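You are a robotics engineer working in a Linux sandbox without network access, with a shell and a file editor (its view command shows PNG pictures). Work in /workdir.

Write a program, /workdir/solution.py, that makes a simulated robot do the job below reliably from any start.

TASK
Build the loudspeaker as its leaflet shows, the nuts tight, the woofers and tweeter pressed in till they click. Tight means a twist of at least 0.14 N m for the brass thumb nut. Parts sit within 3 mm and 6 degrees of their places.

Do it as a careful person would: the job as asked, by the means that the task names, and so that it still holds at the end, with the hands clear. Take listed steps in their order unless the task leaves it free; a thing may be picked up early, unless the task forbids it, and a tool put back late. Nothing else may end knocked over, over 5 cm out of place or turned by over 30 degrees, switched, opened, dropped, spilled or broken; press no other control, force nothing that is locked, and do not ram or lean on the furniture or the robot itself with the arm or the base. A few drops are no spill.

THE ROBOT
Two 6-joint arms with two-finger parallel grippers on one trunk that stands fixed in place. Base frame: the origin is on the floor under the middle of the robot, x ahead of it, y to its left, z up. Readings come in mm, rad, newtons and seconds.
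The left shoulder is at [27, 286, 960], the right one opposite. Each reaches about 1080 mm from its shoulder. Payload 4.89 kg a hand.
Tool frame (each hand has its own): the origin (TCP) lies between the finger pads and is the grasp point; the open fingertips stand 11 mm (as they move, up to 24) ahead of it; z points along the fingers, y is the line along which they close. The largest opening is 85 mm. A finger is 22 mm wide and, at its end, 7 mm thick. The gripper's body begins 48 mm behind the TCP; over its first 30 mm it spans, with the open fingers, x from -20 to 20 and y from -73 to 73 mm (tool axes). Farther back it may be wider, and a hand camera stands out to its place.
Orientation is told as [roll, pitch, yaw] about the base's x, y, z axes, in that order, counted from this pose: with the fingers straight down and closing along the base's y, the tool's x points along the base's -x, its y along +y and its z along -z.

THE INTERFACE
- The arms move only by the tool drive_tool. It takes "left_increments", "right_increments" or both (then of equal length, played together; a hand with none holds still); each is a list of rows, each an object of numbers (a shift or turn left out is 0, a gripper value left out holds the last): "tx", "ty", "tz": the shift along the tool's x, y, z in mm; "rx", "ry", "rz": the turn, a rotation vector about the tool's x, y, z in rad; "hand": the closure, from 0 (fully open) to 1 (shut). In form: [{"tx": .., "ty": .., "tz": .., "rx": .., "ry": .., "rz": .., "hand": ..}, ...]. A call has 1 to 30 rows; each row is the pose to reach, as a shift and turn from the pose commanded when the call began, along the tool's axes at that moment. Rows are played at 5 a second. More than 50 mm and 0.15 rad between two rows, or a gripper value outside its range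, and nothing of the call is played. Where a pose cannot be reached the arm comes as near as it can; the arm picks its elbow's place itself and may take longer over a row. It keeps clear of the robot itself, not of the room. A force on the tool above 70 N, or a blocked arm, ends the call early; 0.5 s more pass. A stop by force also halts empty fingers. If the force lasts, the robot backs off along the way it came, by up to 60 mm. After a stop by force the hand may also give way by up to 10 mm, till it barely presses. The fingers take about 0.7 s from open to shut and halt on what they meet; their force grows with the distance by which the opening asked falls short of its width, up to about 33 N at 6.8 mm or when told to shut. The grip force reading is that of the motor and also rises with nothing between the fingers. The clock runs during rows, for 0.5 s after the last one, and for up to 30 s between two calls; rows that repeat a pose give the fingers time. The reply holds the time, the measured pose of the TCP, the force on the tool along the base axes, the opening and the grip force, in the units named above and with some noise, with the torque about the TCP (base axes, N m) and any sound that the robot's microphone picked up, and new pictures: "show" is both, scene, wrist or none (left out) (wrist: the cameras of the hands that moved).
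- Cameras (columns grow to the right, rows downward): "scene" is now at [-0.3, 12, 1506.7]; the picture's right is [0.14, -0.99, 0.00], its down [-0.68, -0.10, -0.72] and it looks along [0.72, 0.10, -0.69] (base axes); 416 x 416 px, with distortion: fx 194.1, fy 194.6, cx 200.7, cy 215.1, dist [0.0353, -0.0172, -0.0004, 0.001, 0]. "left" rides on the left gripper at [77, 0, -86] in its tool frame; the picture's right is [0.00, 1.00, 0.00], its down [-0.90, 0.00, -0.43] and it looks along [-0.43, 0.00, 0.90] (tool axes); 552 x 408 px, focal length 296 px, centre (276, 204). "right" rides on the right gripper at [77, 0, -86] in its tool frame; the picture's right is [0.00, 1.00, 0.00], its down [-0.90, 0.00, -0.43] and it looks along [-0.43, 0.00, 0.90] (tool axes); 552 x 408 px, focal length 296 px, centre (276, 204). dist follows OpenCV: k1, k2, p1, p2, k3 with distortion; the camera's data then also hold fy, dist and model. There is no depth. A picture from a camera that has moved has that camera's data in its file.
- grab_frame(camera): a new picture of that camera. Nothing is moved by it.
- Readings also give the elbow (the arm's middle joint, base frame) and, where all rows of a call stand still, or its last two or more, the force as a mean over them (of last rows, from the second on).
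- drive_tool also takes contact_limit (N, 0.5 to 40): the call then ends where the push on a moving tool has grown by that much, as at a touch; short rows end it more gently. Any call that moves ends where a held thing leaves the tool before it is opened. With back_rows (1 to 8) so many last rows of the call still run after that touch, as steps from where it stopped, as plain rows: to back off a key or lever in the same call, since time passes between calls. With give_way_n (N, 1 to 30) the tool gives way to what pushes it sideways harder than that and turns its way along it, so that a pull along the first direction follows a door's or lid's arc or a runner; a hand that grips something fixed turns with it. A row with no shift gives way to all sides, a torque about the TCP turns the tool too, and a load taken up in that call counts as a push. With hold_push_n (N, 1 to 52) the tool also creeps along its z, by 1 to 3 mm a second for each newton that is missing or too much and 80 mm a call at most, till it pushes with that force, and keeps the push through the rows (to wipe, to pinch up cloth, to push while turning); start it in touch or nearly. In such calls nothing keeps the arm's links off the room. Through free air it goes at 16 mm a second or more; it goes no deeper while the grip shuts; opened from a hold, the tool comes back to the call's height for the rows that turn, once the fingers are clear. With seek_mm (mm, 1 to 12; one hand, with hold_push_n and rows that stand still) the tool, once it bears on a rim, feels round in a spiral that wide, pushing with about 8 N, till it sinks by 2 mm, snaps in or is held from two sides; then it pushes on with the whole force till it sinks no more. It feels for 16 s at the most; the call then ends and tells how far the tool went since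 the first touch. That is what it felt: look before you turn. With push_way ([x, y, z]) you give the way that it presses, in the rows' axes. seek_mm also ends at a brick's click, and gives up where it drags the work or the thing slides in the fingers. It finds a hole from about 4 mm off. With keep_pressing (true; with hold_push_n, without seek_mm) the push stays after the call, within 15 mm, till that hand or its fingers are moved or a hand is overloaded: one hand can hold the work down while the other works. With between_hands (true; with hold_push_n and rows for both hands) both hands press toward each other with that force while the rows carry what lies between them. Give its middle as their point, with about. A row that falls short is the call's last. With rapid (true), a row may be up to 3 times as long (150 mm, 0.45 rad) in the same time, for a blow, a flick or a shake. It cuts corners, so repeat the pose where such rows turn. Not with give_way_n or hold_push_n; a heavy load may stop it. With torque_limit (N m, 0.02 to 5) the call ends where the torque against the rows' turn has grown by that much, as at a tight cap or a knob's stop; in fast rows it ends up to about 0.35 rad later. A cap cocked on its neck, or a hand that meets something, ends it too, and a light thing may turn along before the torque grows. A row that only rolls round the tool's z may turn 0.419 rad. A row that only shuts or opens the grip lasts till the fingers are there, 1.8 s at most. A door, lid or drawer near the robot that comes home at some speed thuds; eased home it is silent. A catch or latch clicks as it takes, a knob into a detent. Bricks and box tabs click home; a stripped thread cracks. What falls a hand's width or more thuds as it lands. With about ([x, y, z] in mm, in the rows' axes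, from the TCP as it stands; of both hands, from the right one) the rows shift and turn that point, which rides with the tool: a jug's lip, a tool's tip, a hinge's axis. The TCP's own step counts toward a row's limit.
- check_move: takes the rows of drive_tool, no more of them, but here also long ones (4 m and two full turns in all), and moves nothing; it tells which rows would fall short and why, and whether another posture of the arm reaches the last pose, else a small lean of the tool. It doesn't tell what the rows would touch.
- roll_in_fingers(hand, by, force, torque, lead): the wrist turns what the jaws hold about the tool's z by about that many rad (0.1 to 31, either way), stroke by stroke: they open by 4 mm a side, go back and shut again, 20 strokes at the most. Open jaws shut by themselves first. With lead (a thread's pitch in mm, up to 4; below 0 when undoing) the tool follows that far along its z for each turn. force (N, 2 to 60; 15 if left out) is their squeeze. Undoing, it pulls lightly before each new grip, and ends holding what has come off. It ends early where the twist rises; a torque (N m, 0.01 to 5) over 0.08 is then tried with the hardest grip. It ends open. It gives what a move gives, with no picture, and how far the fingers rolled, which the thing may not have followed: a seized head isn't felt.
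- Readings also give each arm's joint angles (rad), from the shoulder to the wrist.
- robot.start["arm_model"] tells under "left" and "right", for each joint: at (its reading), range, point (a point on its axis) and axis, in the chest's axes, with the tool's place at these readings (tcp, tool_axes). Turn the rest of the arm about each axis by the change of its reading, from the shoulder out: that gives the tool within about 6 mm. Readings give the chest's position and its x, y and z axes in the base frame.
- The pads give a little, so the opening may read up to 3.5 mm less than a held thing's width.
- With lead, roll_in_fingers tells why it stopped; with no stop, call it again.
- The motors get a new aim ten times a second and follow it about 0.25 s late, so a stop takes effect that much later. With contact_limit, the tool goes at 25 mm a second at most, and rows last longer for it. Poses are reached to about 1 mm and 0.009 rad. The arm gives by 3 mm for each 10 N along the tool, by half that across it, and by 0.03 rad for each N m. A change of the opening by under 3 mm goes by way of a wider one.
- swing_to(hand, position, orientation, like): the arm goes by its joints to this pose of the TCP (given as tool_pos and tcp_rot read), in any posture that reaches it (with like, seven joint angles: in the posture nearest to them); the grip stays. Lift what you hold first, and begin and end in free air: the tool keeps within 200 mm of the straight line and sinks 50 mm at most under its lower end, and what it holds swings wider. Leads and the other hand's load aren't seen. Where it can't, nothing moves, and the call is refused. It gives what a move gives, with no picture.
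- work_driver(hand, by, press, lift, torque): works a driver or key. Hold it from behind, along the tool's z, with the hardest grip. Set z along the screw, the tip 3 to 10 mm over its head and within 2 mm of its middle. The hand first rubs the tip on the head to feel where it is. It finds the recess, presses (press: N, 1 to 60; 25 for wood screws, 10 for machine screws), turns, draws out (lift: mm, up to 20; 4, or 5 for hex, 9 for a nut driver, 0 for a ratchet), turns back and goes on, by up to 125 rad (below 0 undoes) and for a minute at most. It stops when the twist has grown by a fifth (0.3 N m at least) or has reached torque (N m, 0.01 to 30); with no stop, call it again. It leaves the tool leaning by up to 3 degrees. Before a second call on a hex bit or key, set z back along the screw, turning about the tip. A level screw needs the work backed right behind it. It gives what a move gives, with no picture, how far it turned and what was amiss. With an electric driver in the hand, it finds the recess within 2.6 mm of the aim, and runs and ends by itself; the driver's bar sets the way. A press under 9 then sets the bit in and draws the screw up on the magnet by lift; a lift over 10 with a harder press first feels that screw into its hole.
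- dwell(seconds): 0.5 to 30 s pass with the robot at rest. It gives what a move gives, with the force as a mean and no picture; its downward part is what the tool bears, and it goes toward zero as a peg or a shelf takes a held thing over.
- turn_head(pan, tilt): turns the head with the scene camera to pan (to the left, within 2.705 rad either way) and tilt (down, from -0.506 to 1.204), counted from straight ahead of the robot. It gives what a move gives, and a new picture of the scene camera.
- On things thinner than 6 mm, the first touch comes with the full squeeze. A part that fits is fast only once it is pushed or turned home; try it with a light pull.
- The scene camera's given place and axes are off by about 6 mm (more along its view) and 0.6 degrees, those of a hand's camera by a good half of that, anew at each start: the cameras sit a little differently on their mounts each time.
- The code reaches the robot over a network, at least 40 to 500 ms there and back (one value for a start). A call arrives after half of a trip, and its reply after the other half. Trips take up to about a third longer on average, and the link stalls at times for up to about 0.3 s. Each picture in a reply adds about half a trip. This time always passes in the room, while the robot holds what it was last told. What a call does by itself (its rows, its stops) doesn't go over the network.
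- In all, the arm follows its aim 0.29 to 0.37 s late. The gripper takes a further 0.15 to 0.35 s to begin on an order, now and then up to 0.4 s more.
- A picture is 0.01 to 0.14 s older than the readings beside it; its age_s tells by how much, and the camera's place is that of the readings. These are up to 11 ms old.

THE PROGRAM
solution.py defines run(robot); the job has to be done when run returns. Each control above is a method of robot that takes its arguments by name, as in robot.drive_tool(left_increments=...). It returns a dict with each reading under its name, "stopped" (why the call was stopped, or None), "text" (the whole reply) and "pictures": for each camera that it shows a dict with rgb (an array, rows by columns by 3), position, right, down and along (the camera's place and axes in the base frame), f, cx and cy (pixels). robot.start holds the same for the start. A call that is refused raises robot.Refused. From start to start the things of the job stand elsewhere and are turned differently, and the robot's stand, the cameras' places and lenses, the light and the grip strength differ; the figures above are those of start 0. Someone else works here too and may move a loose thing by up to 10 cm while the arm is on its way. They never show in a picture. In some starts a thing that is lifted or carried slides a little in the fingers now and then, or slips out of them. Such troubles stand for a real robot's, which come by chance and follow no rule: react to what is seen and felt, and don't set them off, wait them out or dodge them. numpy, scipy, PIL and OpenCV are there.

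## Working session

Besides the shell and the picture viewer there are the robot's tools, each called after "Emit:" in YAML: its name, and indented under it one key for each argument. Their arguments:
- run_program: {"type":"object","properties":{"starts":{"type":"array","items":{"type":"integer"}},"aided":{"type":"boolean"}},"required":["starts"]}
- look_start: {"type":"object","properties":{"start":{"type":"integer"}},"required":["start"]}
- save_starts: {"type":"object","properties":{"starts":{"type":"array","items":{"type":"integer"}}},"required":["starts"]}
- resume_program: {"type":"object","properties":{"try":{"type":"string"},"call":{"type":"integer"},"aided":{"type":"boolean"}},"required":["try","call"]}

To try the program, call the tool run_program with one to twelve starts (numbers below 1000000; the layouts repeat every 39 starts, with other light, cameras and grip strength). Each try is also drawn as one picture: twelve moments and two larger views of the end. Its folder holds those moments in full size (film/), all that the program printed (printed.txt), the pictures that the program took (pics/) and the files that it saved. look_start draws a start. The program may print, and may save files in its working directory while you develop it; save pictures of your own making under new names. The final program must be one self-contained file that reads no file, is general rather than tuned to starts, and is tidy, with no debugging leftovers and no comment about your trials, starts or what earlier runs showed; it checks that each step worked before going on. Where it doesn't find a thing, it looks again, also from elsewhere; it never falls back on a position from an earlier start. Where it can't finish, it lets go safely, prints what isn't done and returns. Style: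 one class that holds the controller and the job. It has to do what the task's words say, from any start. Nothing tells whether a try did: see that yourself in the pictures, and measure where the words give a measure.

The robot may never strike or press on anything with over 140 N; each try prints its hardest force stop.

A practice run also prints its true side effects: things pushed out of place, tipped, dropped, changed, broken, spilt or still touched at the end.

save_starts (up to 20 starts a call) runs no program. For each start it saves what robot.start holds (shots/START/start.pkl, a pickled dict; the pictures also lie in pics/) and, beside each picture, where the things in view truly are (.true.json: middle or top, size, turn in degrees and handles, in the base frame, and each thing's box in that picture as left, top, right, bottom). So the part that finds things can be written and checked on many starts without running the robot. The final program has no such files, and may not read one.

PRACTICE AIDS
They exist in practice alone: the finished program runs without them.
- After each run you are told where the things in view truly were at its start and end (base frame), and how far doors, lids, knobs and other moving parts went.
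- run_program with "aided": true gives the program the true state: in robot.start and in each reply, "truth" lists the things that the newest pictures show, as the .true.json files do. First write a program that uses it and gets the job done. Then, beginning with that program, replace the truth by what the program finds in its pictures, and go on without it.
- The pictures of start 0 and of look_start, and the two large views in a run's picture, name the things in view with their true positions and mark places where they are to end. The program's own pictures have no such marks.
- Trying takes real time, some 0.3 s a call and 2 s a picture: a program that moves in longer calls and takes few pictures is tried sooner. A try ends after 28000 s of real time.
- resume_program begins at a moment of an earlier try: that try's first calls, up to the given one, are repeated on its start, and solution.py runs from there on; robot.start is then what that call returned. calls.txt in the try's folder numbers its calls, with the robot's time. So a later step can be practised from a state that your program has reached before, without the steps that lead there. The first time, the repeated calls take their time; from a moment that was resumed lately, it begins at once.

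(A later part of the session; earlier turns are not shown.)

```bash
cd /workdir; sed -n 1,300p src/g_builder.py
```

```text
# ---------------------------------------------------------------- the job

class SpeakerBuilder:
    """Drives the robot through the job. One hand works while the other is parked.

    A step that goes wrong raises RuntimeError; persist then clears the hand, looks round and tries anew.
    """

    def __init__(self, robot):
        self.robot = robot
        self.readings = dict(robot.start)
        self.facing = robot.start["head pan, tilt"][0]
        self.sounds = []
        wall = compose(flat_pose(0, 0, 0, self.facing), flat_pose(0, 560, 0))
        self.hands = [hand_of("left", 1, wall), hand_of("right", -1, wall)]
        self.hand = self.hands[1]
        self.load = None
        self.cabinet = self.table = None
        self.boards, self.stands, self.loose = [], [], []
        self.filled = []

    # ------------------------------------------------------------ what is known

    @property
    def tool(self):
        rot = Rotation.from_euler("xyz", self.readings[f"{self.hand.name}_tcp_rot"]).as_matrix()
        return np.array(self.readings[f"{self.hand.name}_tool_pos"], float), rot @ FINGERS_DOWN

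    @property
    def width(self):
        return self.readings[f"{self.hand.name}_grip_width"]

    def carried(self, tool):
        """The load as it is with the tool in a pose."""
        return thing_at(self.load.kind, compose(tool, inverse(self.load.hold)))

    def fitted(self):
        return [seated(kind, self.cabinet, seat) for kind, seat in self.filled]

    def hands_in_turn(self):
        return [self.hand, *without(self.hands, self.hand)]

    def empty_seats(self, kind):
        return [seat for seat in kind.seats if all(seat is not other for _, other in self.filled)]

    def missing(self, kind):
        """How many parts of a kind are neither fitted nor known to lie somewhere."""
        return len(self.empty_seats(kind)) - len(of_kind(self.loose, kind))

    def obstacles(self, but=None):
        return without([self.cabinet, *self.fitted(), *self.loose, *self.stands], but)

    # ------------------------------------------------------------ moving

    def command(self, control, **arguments):
        try:
            reply = control(**arguments)
        except self.robot.Refused as refusal:
            raise RuntimeError(f"the robot refused: {refusal}") from refusal
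        self.readings.update(reply)
        self.sounds += re.findall("snap|pop", " ".join(re.findall("heard: (.*)", reply["text"])))
        if self.load and self.width < self.load.width - 3.5:
            name, self.load = self.load.kind.name, None
            raise RuntimeError(f"the {name} slipped out of the fingers")
        return reply

    def play(self, rows, **options):
        return self.command(self.robot.drive_tool, **{f"{self.hand.name}_increments": rows}, **options)["stopped"]

    def drive(self, poses, **options):
        """Takes the tool through some poses, and tells why it stopped early, if it did."""
        for first in range(0, len(poses), 24):
            here = inverse(self.tool)
            stopped = self.play([row_of(compose(here, pose)) for pose in poses[first:first + 24]], **options)
            if stopped:
                return stopped
        return None

    def follow(self, poses, exact=False):
        """A move through free air. An exact one is corrected if the readings are off its last pose."""
        stopped = self.drive(poses + poses[-1:])
        for _ in range(2):
            if not stopped and (1.0 if exact else 5.0) < norm(self.tool[0] - poses[-1][0]) < 30:
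                stopped = self.drive(poses[-1:] * 2)
        if stopped or norm(self.tool[0] - poses[-1][0]) > 8:
            raise RuntimeError(f"the {self.hand.name} arm did not get where it was sent")

    def move(self, goal, step=12.0, exact=False):
        self.follow(route(self.hand, self.tool, goal, step), exact)

    def feel(self, goal, limit, step=2.5, via=()):
        """Creeps toward a pose until the push has grown by limit. Tells whether it did."""
        poses = [*via, *route(self.hand, via[-1] if via else self.tool, goal, step), goal]
        return bool(self.drive(poses, contact_limit=limit))

    def close_in(self, tool, what):
        """Goes down round something that is to be gripped."""
        self.move(backed_off(tool, HOVER - 5), exact=True)
        if self.feel(tool, 3.0, 4.0) and norm(self.tool[0] - tool[0]) > 2.5:
            raise RuntimeError(f"the fingers met something on their way to the {what}")

    def set_width(self, width):
        self.play([{"hand": float(np.clip(1 - width / OPEN, 0, 1))}] * 2)

    def headroom(self, pose):
        """How far the hand and its load are above the height at which they pass over everything."""
        things = [gripper_at(pose, 0)] + ([self.carried(pose)] if self.load else [])
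        return min(map(lowest, things)) - CLEAR_HEIGHT

    def raised(self, pose):
        return pulled_in(self.hand, shifted(pose, max(0.0, -self.headroom(pose)) * UP))

    def travel(self, goal, exact=False):
        """Goes up, across and down to a pose."""
        start, end = self.raised(self.tool), self.raised(goal)
        across = [self.raised(pose) for pose in route(self.hand, start, end, 36)]
        self.follow(route(self.hand, self.tool, start, 24) + across + route(self.hand, end, goal, 24), exact)

    def withdraw(self, distance=HOVER):
        tool = self.tool
        self.follow([pulled_in(self.hand, backed_off(tool, back)) if back > 15 else backed_off(tool, back)
                     for back in (3, *np.linspace(8, distance, math.ceil(distance / 12)))])

    def park(self):
        bearing = self.facing - 0.2 if self.hand.side > 0 else -0.1
        self.travel((self.hand.shoulder + spin(bearing) @ (370, 0, 140), FINGERS_DOWN))

    def use(self, hand):
        if hand is not self.hand:
            self.park()
            self.hand = hand

    # ------------------------------------------------------------ looking

    def shoot(self):
        shot = self.command(self.robot.grab_frame, camera=self.hand.name)["pictures"][self.hand.name]
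        picture = picture_of(shot, self.hand, self.tool, self.width)
        if self.load:
            blank_out(picture.clear, picture, points_of(self.carried(self.tool)))
        return picture

    def look(self, target, distance, swings=(-0.8, 0.8), lean=0.45):
        """Pictures of a place, one for each swing from the arm's own heading, as near to that as the arm gets."""
        def barred(view):
            pose = viewing_pose(target, *view)
            return 0.0 if reachable(self.hand, pose, 10) and self.headroom(pose) >= 0 else math.inf

        if not self.load and self.width < OPEN - 2:
            self.set_width(OPEN)
        pictures = []
        for swing in swings:
            heading = heading_to(self.hand, target) + swing
            view = cheapest([(abs(aside) + 2 * abs(tip - lean) + back / 150, (distance + back, heading + aside, tip))
                             for aside in np.arange(-6, 7) * 0.2 for tip in np.arange(0.05, 1.0, 0.1)
                             for back in (0, 30, 60, 120, 200, 300)], barred)
            if view:
                self.travel(viewing_pose(target, *view))
                pictures.append(self.shoot())
        return pictures

    def survey(self, variant):
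        """Pictures of the whole table. Each variant takes them from other places."""
        aside, swing = ((0.0, 0.0), (0.14, 0.9), (-0.14, -0.9))[variant]
        bearings = self.facing + aside + np.linspace(0.52, -0.6, 5)
        sites = [spin(bearing) @ [distance, 0, TABLE]
                 for distance, ring_order in ((690, bearings), (950, bearings[::-1])) for bearing in ring_order]
        pictures = []
        for hand in self.hands_in_turn():
            for site in (site for site in sites if nearer_hand(self.hands, site) is hand):
                self.use(hand)
                pictures += self.look(site, 390, [swing], 0.35)
        return pictures

    def calibrate(self, pictures):
        """Learns each camera's colour cast and how it sits on its mount, from its fingers and the things found."""
        sightings = []
        for hand in self.hands:
            own = [picture for picture in pictures if picture.hand is hand]
            if own:
                hand.grey = table_grey(own)
                mean = changed(own[0], tool=AT_REST, clear=np.ones_like(own[0].clear),
                               smooth=np.mean([picture.smooth for picture in own], axis=0))
                fingers = thing_at(OPEN_FINGERS, AT_REST)
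                hand.mount[:3] -= fit(fingers, [mean], [5, 5, 5, 1e-4, 1e-4, 1e-4]).pose[0] @ CAMERA_AXES
                sightings.append((fingers, np.array([0.1, 0.05, 0.2, 1e-4, 1e-4, 1e-4]), views_of(fingers, [mean], ())))
        things = [self.cabinet, *self.loose] if self.cabinet else []
        for reaches in ((6, 6, 5, 5, 4, 4), (3, 3, 2, 2, 2, 2)) if things else ():
            calibrate(sightings + [(thing, level_slack(9, 0.1), views_of(thing, pictures, without(things, thing)))
                                   for thing in things if is_level(thing) and thing.kind is not PAD], self.hands, reaches)

    def get_bearings(self):
        """Finds the cabinet, the two boards and the loose parts."""
        self.use(self.hands[0])
        pictures = []
        for variant in range(3):
            pictures += self.survey(variant)
            if not self.cabinet:
                self.calibrate(pictures)
                found = find(CABINET, pictures, region_round(spin(self.facing) @ [830, 0, 0], 480), [], 1)
                if not found:
                    continue
                self.cabinet = found[0]
                for hand in self.hands_in_turn():
                    self.use(hand)
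                    pictures += self.look(middle_of(self.cabinet), 270, (-1.0, 1.0))
                self.calibrate(pictures)
            centre = self.cabinet.pose[0]
            self.loose += find(BAFFLE, pictures, region_round(centre, 690), self.obstacles(), self.missing(BAFFLE))
            self.boards = find(BOARD, pictures, region_round(centre, 690, self.cabinet, 380), self.obstacles(), 2)
            self.table = len(self.boards) == 2 and find_table(self.boards, pictures, self.obstacles())
            if self.table:
                for hand in self.hands:
                    hand.wall = compose(self.table.pose, flat_pose(0, TABLE_TOP.half[1], 0))
                self.take_stock(pictures, centre, 690)
                self.calibrate(pictures)
                if variant or not any(map(self.missing, LEAFLET_ORDER)):
                    self.stands = [thing_at(part.kind.stand, part.pose) for part in self.loose if part.kind.stand]
                    return
        raise RuntimeError("the cabinet and the boards with its parts were not found")

    def take_stock(self, pictures, centre, half):
        """Forgets the loose parts that new pictures do not bear out, and finds missing ones round a place."""
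        for part in self.loose:
            check = refit(part, pictures, self.obstacles(part))
            if check.seen > 50 and check.match < 0.3:
                self.loose = without(self.loose, part)
        around = region_round(centre, half, self.table, -5)
        within = region_round(centre, half, self.cabinet)
        levels = (12, 74) if self.cabinet.kind is CABINET else (83,)
        for kind in filter(self.missing, SEARCH_ORDER):
            wanted = self.missing(kind)
            found = find(kind, pictures, around, [self.cabinet, *self.loose], wanted, self.boards + self.stands)
            found = [part for part in found if part.match > 0.62 or depth_on(self.table, middle_of(part)) < WORK_DEPTH + 15]
            for level in levels if sum(part.match > 0.68 for part in found) < wanted else ():
                found += find(kind, pictures, within, self.fitted() + self.loose, wanted, [self.cabinet], TABLE + level)
            self.loose += distinct(found)[:wanted]

    def search(self, kind):
        """Looks the table over until a part of a kind turns up."""
        for variant in range(3):
            pictures = self.survey(variant)
            self.track_cabinet(pictures)
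            self.take_stock(pictures, self.cabinet.pose[0], 690)
            if of_kind(self.loose, kind):
                return
        raise RuntimeError(f"no {kind.name} is to be seen")

    def inspect(self, part):
        """Finds a part anew from near by, also if it was moved. Gives it with the pictures that show it."""
        for _ in range(3):
            centre, kind = middle_of(part), part.kind
            self.use(nearer_hand(self.hands, centre))
            pictures = self.look(centre, 215 + kind.radius / 2)
            known = self.loose = without(self.loose, part)
            self.loose = list(known)
            self.take_stock(pictures, centre, 3 * round((130 + kind.radius) / 3))
            found = [new for new in of_kind(self.loose, kind) if all(new is not old for old in known)]
            if not found:
                break
            part = min(found, key=lambda new: norm(middle_of(new) - centre))
            if norm(middle_of(part) - centre) < 30:
                return part, pictures
        raise RuntimeError(f"the {part.kind.name} is not where it was")

    def track_cabinet(self, pictures):
        """Fits the cabinet to new pictures, and looks for it if they do not show it where it stood."""
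        found = refit(self.cabinet, pictures, self.fitted() + self.loose, 3.0)
        for distance, swings in ((380, (-0.6, 0.6)), (480, (-1.2, 0.0, 1.2))):
            if found.match > LEAST_MATCH:
                break
            pictures = self.look(middle_of(self.cabinet), distance, swings)
            found = (find(self.cabinet.kind, pictures, region_round(self.cabinet.pose[0], 330), [], 1) or [found])[0]
        if found.match < LEAST_MATCH:
            raise RuntimeError("the cabinet is not to be seen")
        old = yaw_of(self.cabinet.pose[1])
        self.cabinet.pose = flat_pose(*found.pose[0][:2], TABLE, old + wrap(yaw_of(found.pose[1]) - old, math.pi))

    def peek(self, rot):
        """Updates the cabinet's pose from straight above, looking past the fingers. Gives the picture."""
        rot = upright(rot)
        for _ in range(3):
            before = self.cabinet.pose
            self.travel(self.raised((before[0] + 190 * UP - 50 * rot[:, 0], rot)))
            picture = self.shoot()
            self.track_cabinet([picture])
            if norm(self.cabinet.pose[0] - before[0]) < 10:
                break
        return picture

    def measure_load(self):
        """Sees whether the load has slid in the fingers, and takes that into account."""
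        picture, tool = self.shoot(), self.tool
        picture.clear[:] = 1.0
        held, fingers = self.carried(tool), [gripper_at(tool, self.load.width, whole=False)]
        still = fit(held, [picture], [0.7, 0.1, 0.7, 0.003, 0.02, 0.003], fingers, tool[1], wide=False)
        sunk = [thing_at(held.kind, shifted(held.pose, -drop * UP)) for drop in (0, 4, 8, 12)]
        slid = max((fit(guess, [picture], [2.5, 0.1, 2.5, 0.003, 0.1, 0.003], fingers, tool[1]) for guess in sunk),
                   key=lambda thing: thing.score)
```

```bash
cd /workdir; sed -n 301,600p src/g_builder.py
```

```text
        if slid.match > max(0.5, still.match + 0.12) and np.abs(points_of(slid) - points_of(held)).max() > 2.0:
            self.load.hold = compose(inverse(slid.pose), tool)

    # ------------------------------------------------------------ handling

    def pick(self, part, serves):
        """Takes a part up. Tells whether the grip suits the seat, as judged by serves."""
        for _ in range(3):
            part, pictures = self.inspect(part)
            others = self.obstacles(part)
            grasp = plan_grasp(self.hands, part, others, self.boards, serves)
            if not grasp:
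                raise RuntimeError(f"there is no way to grip the {part.kind.name}")
            hold = compose(inverse(part.pose), grasp.tool)
            self.use(grasp.hand)
            self.set_width(grasp.opening)
            self.travel(backed_off(grasp.tool, HOVER))
            pictures.append(self.shoot())
            check = refit(part, pictures[-1:], others, 0.8)
            if check.match > 0.35 and norm(middle_of(check) - middle_of(part)) < 2.5:
                break
        else:
            raise RuntimeError(f"the {part.kind.name} does not stay where it is seen")
        part.pose = refit(part, pictures, others, 0.8).pose
        tool = compose(part.pose, hold)
        self.close_in(tool, part.kind.name)
        self.set_width(0)
        if not -3.5 < self.width - grasp.width < 2.5:
            raise RuntimeError(f"the fingers did not close on the {part.kind.name} as they should")
        self.loose = without(self.loose, part)
        off_centre = to_local(tool, self.tool[0]) * [1, 0, 1]  # the fingers have centred the part between them
        self.load = SimpleNamespace(kind=part.kind, width=self.width, hold=compose(hold, (off_centre, np.eye(3))))
        rise = max(25.0, TABLE + 80 - lowest(part)) if outside([self.cabinet], middle_of(part)) < 0 else 25.0
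        self.follow([pulled_in(self.hand, shifted(self.tool, z * UP)) if z > 15 else shifted(self.tool, z * UP)
                     for z in (2, 5, *np.arange(10, rise + 8, 8))])
        return grasp.direct

    def lower(self, goal):
        """Lowers the load to its seat, with small nudges where it catches. Tells whether it went in."""
        kind, part = self.load.kind, self.carried(goal)
        height = kind.entry + 13
        for x, y, way in NUDGES:
            aim = compose(compose(part.pose, flat_pose(x, y, 0, 0 if kind.round else way / kind.radius)), self.load.hold)
            bottom, above = shifted(aim, (kind.proud - 4) * UP), shifted(aim, (height + 3) * UP)
            self.feel(bottom, 2.5, 1.7, via=[shifted(self.tool, 3 * UP), above, above])
            height = self.tool[0][2] - goal[0][2]
            if height < kind.catch - 3:
                if height > kind.proud + 2:
                    self.feel(shifted(self.tool, (kind.proud - 4 - height) * UP), 7.0)
                return True
            if height > kind.catch + 3.5:
                break
        self.move(shifted(self.tool, (kind.entry + 16 - height) * UP), 6.0)
        return False

    def release(self, play=10.0):
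        load, self.load = self.load, None
        self.set_width(load.width + play)

    def resting_tool(self, serves, keep_out):
        """The tool's pose that stands the load upright on its rails or a free spot, where it can be taken as serves asks."""
        kind, hold, obstacles = self.load.kind, self.load.hold, self.obstacles()

        def tool_for(poses):
            tools = [compose(pose, hold) for pose in poses]
            return cheapest([(strain(self.hand, tool), tool) for tool in tools if reachable(self.hand, backed_off(tool, HOVER))],
                            lambda tool: crowding(room_for(way_out(tool), self.load.width + 10, obstacles), 1.0))

        def unfit(spot):
            tool = tool_for([flat_pose(*spot, yaw) for yaw in ALL_ROUND])
            grasp = tool and plan_grasp(self.hands, self.carried(tool), obstacles, self.boards, serves)
            return math.inf if not grasp else 0.0 if grasp.direct or not takers else 1.0

        if kind is BAFFLE:
            return tool_for([compose(rails.pose, flat_pose(0, 0, 0, yaw))
                             for rails in of_kind(self.stands, kind.stand) for yaw in ALONG_Y])
        takers = [hand for hand in self.hands if serves(hand, hold_of(kind.grips[0]))]
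        spots, room = free_spots(kind, self.table, self.boards, obstacles, [self.cabinet, *keep_out])
        costs = (np.maximum(0, 60 - room) / 25 + np.linalg.norm(spots - self.cabinet.pose[0], axis=1) / 250
                 + 2 * ~within_reach(self.hand, spots, -15)
                 + 9 * ~np.any([within_reach(hand, spots) for hand in takers or self.hands], axis=0))
        spot = cheapest(zip(costs, spots), unfit)
        return None if spot is None else tool_for([flat_pose(*spot, yaw) for yaw in ALL_ROUND])

    def set_down(self, serves, keep_out=()):
        """Stands the load upright where it is easy to take again."""
        self.travel(self.raised(self.tool))
        self.measure_load()
        goal = self.resting_tool(serves, keep_out)
        if not goal:
            raise RuntimeError(f"there is no room to set the {self.load.kind.name} down")
        self.travel(pulled_in(self.hand, shifted(goal, 28 * UP)))
        self.feel(shifted(goal, -5 * UP), 2.5, 1.7, via=[shifted(goal, 18 * UP)])
        if self.tool[0][2] > goal[0][2] + 18:
            raise RuntimeError(f"something is in the way of the {self.load.kind.name}")
        self.loose.append(self.carried(goal))
        self.release()
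        self.withdraw()

    # ------------------------------------------------------------ the steps

    def place_cabinet(self):
        """Slides the cabinet to where the hands reach its seats, clearing its way first."""
        for _ in range(8):
            self.use(nearer_hand(self.hands, self.cabinet.pose[0]))
            pictures = self.look(middle_of(self.cabinet), 330, (-0.5, 0.5))
            self.track_cabinet(pictures)
            self.take_stock(pictures, self.cabinet.pose[0], 300)
            slide = plan_slide(self.hands, self.cabinet, self.table, self.boards, self.loose)
            if not slide:
                return
            for part in slide.blocking:
                self.pick(part, lambda hand, hold: True)
                self.set_down(lambda hand, hold: True, [thing_at(CABINET, pose) for pose in slide.poses])
            if not slide.blocking:
                self.slide_cabinet(slide)
        raise RuntimeError("the cabinet could not be brought within reach")

    def slide_cabinet(self, slide):
        self.use(slide.hand)
        self.set_width(28)
        self.travel(shifted(compose(self.cabinet.pose, slide.hold), HOVER * UP))
        self.track_cabinet([self.shoot()])
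        if norm(self.cabinet.pose[0] - slide.poses[0][0]) > 4:
            return
        self.close_in(compose(self.cabinet.pose, slide.hold), "cabinet's wall")
        self.set_width(0)
        if not 8 < self.width < 15:
            raise RuntimeError("the fingers did not close on the cabinet's wall")
        try:
            self.follow([compose(pose, slide.hold) for pose in slide.poses])
        finally:
            pose = compose(self.tool, inverse(slide.hold))
            self.cabinet.pose = flat_pose(*pose[0][:2], TABLE, yaw_of(pose[1]))
        self.set_width(28)
        self.withdraw()

    def fetch(self, kind):
        """Takes up a part of a kind in a grip that suits one of its empty seats, and gives that seat."""
        def effort(pair):
            centre, site = middle_of(pair[0]), to_world(self.cabinet.pose, pair[1])
            hands = [hand for hand in self.hands if within_reach(hand, site)]
            return not any(within_reach(hand, centre, -25) for hand in hands), len(hands), norm(centre - site)

        def serves(hand, hold):
            return bool(seat_tools(hand, kind, hold, self.cabinet, seat))

        for _ in range(4):
            if not of_kind(self.loose, kind):
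                self.search(kind)
            part, seat = min(itertools.product(of_kind(self.loose, kind), self.empty_seats(kind)), key=effort)
            if self.pick(part, serves):
                return seat
            self.set_down(serves)
        raise RuntimeError(f"no grip on a {kind.name} suits its seat")

    def seat_tool(self, seat):
        """The best pose of the tool with the load at a seat."""
        others = [self.cabinet, *self.fitted()]
        tools = seat_tools(self.hand, self.load.kind, self.load.hold, self.cabinet, seat)
        goal = cheapest([(cost + norm(turn_vector(tool[1] @ self.tool[1].T)) / 8, tool) for cost, tool in tools],
                        lambda tool: crowding(room_for([backed_off(tool, 3)], self.load.width + 8, others), 0.0))
        if not goal:
            raise RuntimeError(f"the {self.load.kind.name} cannot be brought to its seat as it is held")
        return goal

    def insert(self, seat):
        kind = self.load.kind
        self.peek(self.seat_tool(seat)[1])
        self.travel(shifted(self.seat_tool(seat), (kind.entry + 18) * UP))
        self.measure_load()
        self.move(shifted(self.seat_tool(seat), (kind.entry + 15) * UP))
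        if not self.lower(self.seat_tool(seat)):
            raise RuntimeError(f"the {kind.name} does not go into its seat")

    def tighten(self, seat):
        """Spins the nut that rests on a stud down until it is tight."""
        tight = compose(seated(NUT, self.cabinet, seat).pose, hold_of(NUT.grips[0]))[0]
        for _ in range(8):
            self.move((tight + 2 * UP, upright(self.tool[1])), 3.0, exact=True)
            reply = self.command(self.robot.roll_in_fingers, hand=self.hand.name, by=31, torque=NUT_TORQUE, lead=NUT_PITCH)
            if "rose to the torque" in reply["text"]:
                return
        raise RuntimeError("the thumb nut does not get tight")

    def touch_top(self, part):
        """Sets the fingertips on a part. Gives the pose that the tool has if the part is where it is thought to be."""
        opening, height = part.kind.top
        on_top = (to_world(part.pose, (0, 0, height + tip_length(opening))), upright(self.tool[1]))
        above, near = (shifted(on_top, rise * UP) for rise in (max(9.0, self.tool[0][2] - on_top[0][2]), 8.0))
        self.move(above, exact=True)
        if abs(self.width - opening) > 2:
            self.set_width(opening)
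        self.feel(shifted(on_top, -7 * UP), 1.5, 1.5, via=route(self.hand, above, near, 4.0))
        return on_top

    def press_home(self, part):
        """Presses on a part with both fingertips until it is down, and until its catch has taken if it has one."""
        for force in (11, 14, 18, 24):
            on_top = self.touch_top(part)
            proud = self.tool[0][2] - on_top[0][2]
            if proud < -3:
                break
            if self.sounds[-1:] == ["snap"] if part.kind.clicks else proud < 2:
                return
            self.play([{}] * 10, hold_push_n=force)
        raise RuntimeError(f"the {part.kind.name} does not go home")

    def view_seat(self, part):
        """The part as it is seen from above near the pose that it should have, or None."""
        self.set_width(OPEN)
        pictures = [self.peek(self.tool[1])]
        others = [self.cabinet] + [other for other in self.fitted() if norm(other.pose[0] - part.pose[0]) > 20]
        found = refit(part, pictures, others, 3.0)
        if found.match < 0.5:
            found = refit(part, self.look(middle_of(part), 230, lean=0.1), others, 5.0)
        return found if found.match > LEAST_MATCH else None

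    def adjust(self, seat):
        """Drags a pad with the fingertips until it lies in its place."""
        for allowed in (1.2, 1.4, 1.6, 1.9, 2.2, 2.4):
            pad = self.view_seat(seated(PAD, self.cabinet, seat))
            if not pad:
                raise RuntimeError("the damping pad is not seen near its place")
            place = seated(PAD, self.cabinet, seat).pose
            error = pose_gap(place, pad.pose)
            if norm(error[:3]) < allowed and abs(error[5]) < 0.08:
                return
            self.travel((pad.pose[0] + 115 * UP, upright(self.tool[1])))
            self.touch_top(pad)
            goal = moved(self.tool, 1.15 * error)
            self.play([{}] * 3, hold_push_n=3.5)
            self.drive(route(self.hand, self.tool, goal, 0.7) + [goal], hold_push_n=3.5)
            self.withdraw(60)
        raise RuntimeError("the damping pad does not come to lie in its place")

    def fit_next(self, kind):
        """Fits one part of a kind, and checks that it sits as it should."""
        seat = self.fetch(kind)
        self.sounds = []
        self.insert(seat)
        self.release(7.0 if kind.lean else 10.0)
        if kind is NUT:
            self.tighten(seat)
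        if kind is not PAD:
            self.withdraw(kind.grips[0].depth + 18)
            self.press_home(seated(kind, self.cabinet, seat))
        self.withdraw(max(kind.entry, 25))
        if kind is BAFFLE:
            self.cabinet.kind = CLOSED_CABINET
        if kind is PAD:
            self.adjust(seat)
        if kind is CROSSOVER:
            found = self.view_seat(seated(kind, self.cabinet, seat))
            if not found or norm(found.pose[0] - seated(kind, self.cabinet, seat).pose[0]) > 3:
                raise RuntimeError("the crossover board does not sit on its pins")
        self.filled.append((kind, seat))

    def recover(self):
        """Frees the hand after a setback, and looks at the place where it happened."""
        place = np.append(self.tool[0][:2], TABLE + 20)
        if not self.load:
            self.set_width(self.width + 8)
        if self.headroom(self.tool) < 0:
            self.withdraw(min(70.0, 10 - self.headroom(self.tool)))
        if self.load:
            self.set_down(lambda hand, hold: True)
        pictures = self.look(place, 340)
        self.track_cabinet(pictures)
        self.take_stock(pictures, place, 270)

    def persist(self, step, *arguments):
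        """Does a step, trying anew after each of the first few setbacks."""
        for attempt in range(6):
            try:
                if attempt:
                    self.recover()
                return step(*arguments)
            except RuntimeError as setback:
                print(f"Setback: {setback}.")
        raise RuntimeError("too many setbacks")

    def build(self):
        try:
            self.get_bearings()
            self.persist(self.place_cabinet)
            for kind in LEAFLET_ORDER:
                for seat in PAD.seats if kind is BAFFLE else ():
                    self.persist(self.adjust, seat)
                while self.empty_seats(kind):
                    self.persist(self.fit_next, kind)
            print("The loudspeaker is built.")
        except RuntimeError as failure:
            undone = [f"{len(self.empty_seats(kind))} x {kind.name}" for kind in LEAFLET_ORDER if self.empty_seats(kind)]
            print(f"Gave up: {failure}. Not fitted: {', '.join(undone)}.")
        self.park()


def run(robot):
    SpeakerBuilder(robot).build()
```

```bash
cd /workdir; cat src/d_vision.py src/e_finding.py
```

```text
# ---------------------------------------------------------------- fitting things to pictures

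def camera_of(picture):
    """The camera's pose, with what is known of the way it sits on its mount."""
    mount = picture.hand.mount
    return compose(picture.tool, (CAMERA_AT + CAMERA_AXES @ mount[:3], CAMERA_AXES @ turn(mount[3:])))


def project(picture, points):
    local = to_local(camera_of(picture), points)
    return local[..., :2] / np.maximum(local[..., 2:], 1.0) * picture.focal + picture.centre


def in_frame(picture, pixels, margin):
    return np.all((pixels > margin) & (pixels < np.array(picture.smooth.shape[1::-1]) - 1 - margin), axis=-1)


def sample(image, pixels):
    pixels = pixels.astype(np.float32)
    return cv2.remap(image, pixels[..., 0], pixels[..., 1], cv2.INTER_LINEAR, borderMode=cv2.BORDER_REPLICATE)


def picture_of(shot, hand, tool, width):
    """A hand camera's picture. Its mask, clear, leaves out the fingers."""
    picture = SimpleNamespace(hand=hand, tool=tool, focal=shot["f"], centre=np.array([shot["cx"], shot["cy"]]) - 0.5,
                              smooth=cv2.GaussianBlur(shot["rgb"].astype(np.float32), (0, 0), 0.6))
    picture.clear = np.ones(picture.smooth.shape[:2], np.float32)
    for solid in finger_solids(width):
        corners = solid.middle + (solid.half + 1.5) * np.array(list(itertools.product(SIDES, repeat=3)))
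        blank_out(picture.clear, picture, to_world(tool, corners))
    return picture


def blank_out(mask, picture, points):
    """Clears the pixels of a mask that the hull of some points covers."""
    points = points[to_local(camera_of(picture), points)[:, 2] > 15]
    if len(points):
        outline = cv2.convexHull(project(picture, points).round().astype(np.int32))
        cv2.fillConvexPoly(mask, outline, 0.0)
        cv2.polylines(mask, [outline], True, 0.0, 4)


def changed(picture, **changes):
    return SimpleNamespace(**{**vars(picture), **changes})


def seen_edges(thing, picture, others=()):
    """Points and tangents, in its own frame, of the edges of a thing that a picture should show."""
    eye = camera_of(picture)[0]
    own_eye = to_local(thing.pose, eye)
    edges = [edge for solid in thing.kind.solids if solid.drawn for edge in solid_edges(solid, own_eye, thing.kind.spacing)]
    points, tangents = (np.concatenate(part) for part in zip(*edges))
    world = to_world(thing.pose, points)
    pixels = project(picture, world)
    seen = in_frame(picture, pixels, 5) & (sample(picture.clear, pixels[None])[0] > 0.99)
    if seen.any():
        seen &= ~hidden(thing.kind.solids, points, own_eye)
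        for other in others:
            seen &= ~hidden(other.kind.solids, to_local(other.pose, world), to_local(other.pose, eye))
    return points[seen], tangents[seen]


def match_edges(pose, picture, edges, reach):
    """Looks across each edge point, within reach pixels, for a step in colour.

    Gives how far off the step lies, how clear it is, and how the point's pixel moves across
    the edge with a shift and turn of the thing, and of the camera.
    """
    camera = camera_of(picture)
    world = to_world(pose, edges[0])
    local, tangents = to_local(camera, world), edges[1] @ pose[1].T @ camera[1]
    flat = local[:, :2] / local[:, 2:]
    along = tangents[:, :2] - flat * tangents[:, 2:]
    along /= np.linalg.norm(along, axis=1, keepdims=True) + 1e-9
    across = along[:, ::-1] * [1, -1]
    steps = np.arange(-reach - 1.0, reach + 1.01, 0.5)
    line = (flat * picture.focal + picture.centre)[:, None] + steps[:, None] * across[:, None]
    colours = sum(sample(picture.smooth, line + side * along[:, None]) for side in (-1.2, 0.0, 1.2)) / 3
    slope = np.linalg.norm(colours[:, 2:] - colours[:, :-2], axis=-1)
    before, peak, after = slope[:, :-2], slope[:, 1:-1], slope[:, 2:]
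    contrast = peak / (colours[:, 2:-2].mean(-1) + 40.0)
    clarity = np.where((peak >= before) & (peak > after), contrast ** 2 / (contrast ** 2 + 0.06 ** 2), 0.0)
    pick = np.arange(len(peak)), (clarity * np.sqrt(np.sqrt(contrast)) * np.exp(-(steps[2:-2] / reach) ** 2)).argmax(1)
    offset = steps[2:-2][pick[1]] + 0.25 * (after - before)[pick] / np.maximum((2 * peak - before - after)[pick], 1e-6)
    gradient = picture.focal / local[:, 2:] * np.column_stack([across, -(across * flat).sum(1)])
    push = gradient @ camera[1].T
    return SimpleNamespace(offset=np.clip(offset, -reach, reach), clarity=clarity[pick], profile=clarity,
                           by_thing=np.hstack([push, np.cross(world - pose[0], push)]),
                           by_camera=-np.hstack([gradient, np.cross(local, gradient)]))


def weights_of(match, reach):
    return match.clarity / (1 + (match.offset / (0.25 * reach)) ** 2) ** 2


def moved(pose, step):
    return pose[0] + step[:3], turn(step[3:]) @ pose[1]


def pose_gap(a, b):
    return np.concatenate([a[0] - b[0], turn_vector(a[1] @ b[1].T)])


def views_of(thing, pictures, others):
    views = [(picture, seen_edges(thing, picture, others)) for picture in pictures]
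    return [(picture, edges) for picture, edges in views if len(edges[0]) > 3]


def sweep(pose, views, spread, reach=30):
    """Tries many poses around one, and gives that whose edges meet most steps in colour."""
    matches = [match_edges(pose, picture, edges, reach) for picture, edges in views]
    profile = np.vstack([match.profile for match in matches]).astype(np.float32)
    rates = np.vstack([match.by_thing for match in matches])
    some = slice(None, None, 1 + len(rates) // 500)
    profile, rates = profile[some], rates[some]
    trials = np.random.default_rng(0).standard_normal((2000, 6)) @ spread.T
    best = np.zeros((1, 6))
    for scale, blur in ((1.0, 5.0), (0.35, 3.0), (0.12, 2.0)):
        soft = np.minimum(cv2.GaussianBlur(profile, (31, 1), blur) * blur * 2.5, 1.0)
        steps = np.resize(best, trials.shape) + scale * trials
        places = np.clip(2 * (steps @ rates.T + reach) + 0.5, 0, soft.shape[1] - 1).astype(int)
        best = steps[np.argsort(-soft[np.arange(len(soft)), places].sum(1))[:20]]
    return moved(pose, best[0])


def fit(thing, pictures, slack, others=(), axes=np.eye(3), reaches=(3, 3, 2, 2), wide=True):
    """The thing, moved so that its edges lie on those of the pictures.

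    slack tells how far it may well shift and turn along the given axes. The result carries seen,
    the number of edge points in view, match, the share of them that was found, and score, which grows with both.
    """
    spread = np.kron(np.eye(2), axes) * slack
    stiffness = np.linalg.inv(spread @ spread.T)
    result = thing_at(thing.kind, thing.pose)
    views = views_of(result, pictures, others)
    if views and wide:
        result.pose = sweep(result.pose, views, spread)
        views = views_of(result, pictures, others)
    for reach in reaches:
        normal, pull = stiffness.copy(), -stiffness @ pose_gap(result.pose, thing.pose)
        for picture, edges in views:
            match = match_edges(result.pose, picture, edges, reach)
            weighted = match.by_thing.T * weights_of(match, reach)
            normal += weighted @ match.by_thing
            pull += weighted @ match.offset
        result.pose = moved(result.pose, np.linalg.solve(normal, pull))
    if views:
        matches = [match_edges(result.pose, picture, edges, 1.5) for picture, edges in views]
        found = np.concatenate([match.clarity * np.exp(-(match.offset / 1.1) ** 2) for match in matches])
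        result.seen = len(found)
        result.match = found.sum() / (len(found) + 12)
        result.score = (found - 0.3).sum() * thing.kind.spacing
    return result


def calibrate(sightings, hands, reaches):
    """Adjusts the cameras' mounts and the things' poses together, by the things' edges.

    Each sighting is a thing, how far it may shift and turn, and its views.
    """
    things = [thing for thing, _, _ in sightings]
    slack = np.concatenate([MOUNT_SLACK, MOUNT_SLACK] + [slack for _, slack, _ in sightings])
    total = np.concatenate([hand.mount for hand in hands] + [np.zeros(6 * len(things))])
    for reach in reaches:
        normal, pull = np.diag(slack ** -2.0), -total / slack ** 2
        for index, (thing, _, views) in enumerate(sightings):
            for picture, edges in views:
                match = match_edges(thing.pose, picture, edges, reach)
                columns = np.concatenate([6 * (picture.hand is hands[1]) + np.arange(6), 12 + 6 * index + np.arange(6)])
                rates = np.hstack([match.by_camera, match.by_thing])
                weighted = rates.T * weights_of(match, reach)
                normal[np.ix_(columns, columns)] += weighted @ rates
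                pull[columns] += weighted @ match.offset
        step = np.linalg.solve(normal, pull)
        total += step
        for hand, change in zip(hands, step.reshape(-1, 6)):
            hand.mount += change
        for thing, change in zip(things, step.reshape(-1, 6)[2:]):
            thing.pose = moved(thing.pose, change)


# ---------------------------------------------------------------- finding things by colour

def tones_of(smooth):
    """Redness, yellowness and brightness, as logarithms."""
    red, green, blue = np.moveaxis(np.log(smooth + 6.0), -1, 0)
    return np.stack([red - green, green - blue, green], -1)


def table_grey(pictures):
    """The tones of the commonest grey in a camera's pictures."""
    tones = np.vstack([tones_of(picture.smooth[:240:4, ::4]).reshape(-1, 3) for picture in pictures])
    tones, grey = tones[tones[:, 2] > 4.1], np.array([0.04, 0.07, 0.0])
    for radius in (0.2, 0.12, 0.07, 0.05, 0.04):
        distances = np.linalg.norm(tones[:, :2] - grey[:2], axis=1)
        grey = np.median(tones[distances <= max(radius, distances.min())], axis=0)
    return grey


def likeness(picture, colour):
    """How much each pixel looks like a colour, from 0 to 1."""
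    def ramp(values, low, high):
        return np.clip((values - low) / (high - low), 0.0, 1.0)

    red, yellow, light = np.moveaxis(tones_of(picture.smooth) - picture.hand.grey, -1, 0)
    tint = np.hypot(red, yellow)
    brass = ramp(yellow - red, 0.22, 0.6) * ramp(red, -0.17, -0.09)
    black = ramp(light, -0.4, -0.75) * ramp(tint, 0.3, 0.15)
    rules = dict(
        brass=lambda: brass, black=lambda: black, driver=lambda: np.maximum(brass, black),
        green=lambda: ramp(red, -0.08, -0.18),
        brown=lambda: ramp(red - 0.6 * yellow, 0.03, 0.09),
        pale=lambda: ramp(tint, 0.22, 0.15) * ramp(light, -0.4, -0.15) * ramp(red + yellow + 0.1 * light, 0.03, 0.07),
        wood=lambda: ramp(yellow, 0.15, 0.25) * ramp(red - 0.6 * yellow, 0.05, 0.02) * ramp(light, -0.9, -0.6))
    return rules[colour]().astype(np.float32)


def plan_grid(centre, half):
    steps = np.arange(-half, half + 1, CELL)
    return np.stack(np.meshgrid(centre[0] + steps, centre[1] + steps), -1)


def region_round(centre, half, bound=None, margin=0.0):
    """A square grid, and which of its cells are searched: those within a margin of the outline of bound."""
    grid = plan_grid(centre, half)
    searched = np.linalg.norm(grid, axis=-1) < FARTHEST
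    return grid, searched & (outside([bound], grid) < margin) if bound else searched


def plan_view(pictures, colour, grid, height, known):
    """For each cell of a level grid: its likeness to a colour, and whether it is seen past the known things."""
    points = np.dstack([grid, np.full(grid.shape[:2], height)])
    total, count = np.zeros((2, *grid.shape[:2]), np.float32)
    for picture in pictures:
        clear, eye = picture.clear.copy(), camera_of(picture)[0]
        for thing in known:
            blank_out(clear, picture, points_of(thing))
        pixels = np.clip(project(picture, points), -9, 9999)
        shown = sample(clear, pixels) * in_frame(picture, pixels, 1)
        shown *= np.linalg.norm(grid - eye[:2], axis=-1) < 1.5 * (eye[2] - height)
        total += shown * sample(likeness(picture, colour), pixels)
        count += shown
    return total / np.maximum(count, 1.0), np.minimum(count, 1.0)


def patches(kind, pictures, region, known, base):
    """Yields places and yaws at which the colour of a kind stands out in its shape, the clearest first."""
    grid, searched = region
    half = np.array(kind.patch) / 2
    alike, seen = plan_view(pictures, kind.colour, grid, base + kind.patch_z, known)
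    local = plan_grid((0, 0), CELL * math.ceil((norm(half) + 16) / CELL))
    best, best_yaw = np.full(alike.shape, -1.0), np.zeros(alike.shape)
    for yaw in [0.0] if kind.round else np.arange(0, math.pi, min(0.2, 9 / norm(half))):
        off = np.abs(local @ spin(yaw)[:2, :2])
        outside = np.linalg.norm(off, axis=-1) - half[0] if kind.round else (off - half).max(-1)
        inner, band = (mask.astype(np.float32) / mask.sum() for mask in (outside < 0, (outside > 4) & (outside < 16)))
        score = cv2.filter2D(alike + 0.3 * (1 - seen), -1, inner) - cv2.filter2D(alike + 0.6 * (1 - seen), -1, band)
        best_yaw[score > best] = yaw
        best = np.maximum(best, score)
    best[~searched | (cv2.filter2D(alike, -1, inner) < 0.1)] = -1.0
    while best.max() > 0.08:
        cell = np.unravel_index(best.argmax(), best.shape)
        yield grid[cell], best_yaw[cell]
        best[np.linalg.norm(grid - grid[cell], axis=-1) < 0.9 * half.max() + 6] = -1.0


def level_slack(shift, swing):
    """How far a thing that stands level may shift and turn."""
    return np.array([shift, shift, 0.01, 1e-4, 1e-4, swing])


def swing_of(kind, shift):
    """The turn about its own z that goes with a shift."""
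    return 1e-4 if kind.round else shift / kind.radius


def refit(thing, pictures, others, shift=1.5):
    """Fits a thing anew near its pose. One that stands level stays so."""
    swing = swing_of(thing.kind, shift)
    slack = level_slack(shift, swing) if is_level(thing) else np.array([shift, shift, shift, 0.06, 0.06, swing])
    return fit(thing, pictures, slack, others, thing.pose[1])


def is_level(thing):
    return tilt_of(thing.pose[1]) < 0.01


def settle(kind, place, yaw, pictures, others, base):
    """The thing of a kind that best explains the pictures near a place, however it lies there."""
    pictures = [picture for picture in pictures
                if in_frame(picture, project(picture, np.array([*place, base + kind.patch_z])), -kind.radius)]
    others = [other for other in others if norm(other.pose[0][:2] - place) < other.kind.radius + kind.radius + 70]
    shift = 3.0 + kind.radius / 25
    swing = swing_of(kind, shift)
    yaws = (yaw, yaw + math.pi / 2) if max(kind.patch) < 1.2 * min(kind.patch) and not kind.round else (yaw,)

    def tried(level, rot, slack):
        return fit(thing_at(kind, resting(kind, place, base + level, rot)), pictures, slack, others, rot)

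    def best_of(things):
        sound = [thing for thing in things if thing.match and base - 4 < lowest(thing) < base + max(kind.rests) + 6]
        return max(sound, key=lambda thing: thing.score, default=thing_at(kind, None))

    upright = best_of([tried(level, spin(yaw), level_slack(shift, swing)) for level in kind.rests for yaw in yaws])
    if kind.rests == (0,):
        return upright
    lean = min(0.13, 8 / kind.radius)
    tilted = [tried(np.median(kind.rests), spin(yaw), np.array([shift, shift, 4, lean, lean, swing])) for yaw in yaws]
    if upright.match < 0.7:
        if kind.round:
            rots = [spin(heading) @ turn([0, tilt, 0]) for tilt in kind.lying for heading in ALL_ROUND[::3 if tilt < 3 else 24]]
        else:
            rots = [spin(yaw + k * math.pi / 2) @ turn(side * tilt * axis) for tilt in kind.lying for k in (0, 1)
                    for axis in np.eye(3)[:2] for side in SIDES]
        tilted += [tried(4, rot, np.array([shift, shift, shift, 0.2, 0.2, swing])) for rot in rots]
    tilted = best_of(tilted)
    if tilted.match:
        tilted = best_of([tilted, refit(tilted, pictures, others)])
    return tilted if tilted.match and tilted.score > 1.08 * upright.score else upright


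def find(kind, pictures, region, known, wanted, fixtures=(), base=TABLE):
    """Up to so many things of a kind that the pictures show in a region, apart from the known ones."""
    found = []
    for place, yaw in itertools.islice(patches(kind, pictures, region, known, base), wanted and wanted + 3):
        if all(norm(place - middle_of(thing)[:2]) > kind.radius for thing in found):
            thing = settle(kind, place, yaw, pictures, [*known, *fixtures], base)
            if thing.match > LEAST_MATCH:
                found.append(thing)
        if sum(thing.match > 0.68 for thing in found) >= wanted:
            break
    return distinct(found)[:wanted]


def distinct(things):
    """The things, best seen first, but for those that lie where a better one does."""
    things = sorted(things, key=lambda thing: -thing.match)
    return [thing for index, thing in enumerate(things)
            if all(norm(middle_of(thing) - middle_of(other)) > thing.kind.radius for other in things[:index])]


def find_table(boards, pictures, others):
    """The table top, whose front edge runs along before the two boards; None if it is not seen there."""
    right, left = sorted((board.pose[0] for board in boards), key=lambda centre: math.atan2(centre[1], centre[0]))
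    rot = spin(math.atan2(right[0] - left[0], left[1] - right[1]))
    guesses = [thing_at(TABLE_TOP, ((left + right) / 2 + rot @ (-205, aside, 0), rot)) for aside in (-35, 0, 35)]
    table = max((fit(guess, pictures, [12, 14, 0.01, 1e-4, 1e-4, 0.03], others, rot, (8, 5, 3, 2)) for guess in guesses),
                key=lambda table: table.score)
    return table if table.match > LEAST_MATCH else None
```

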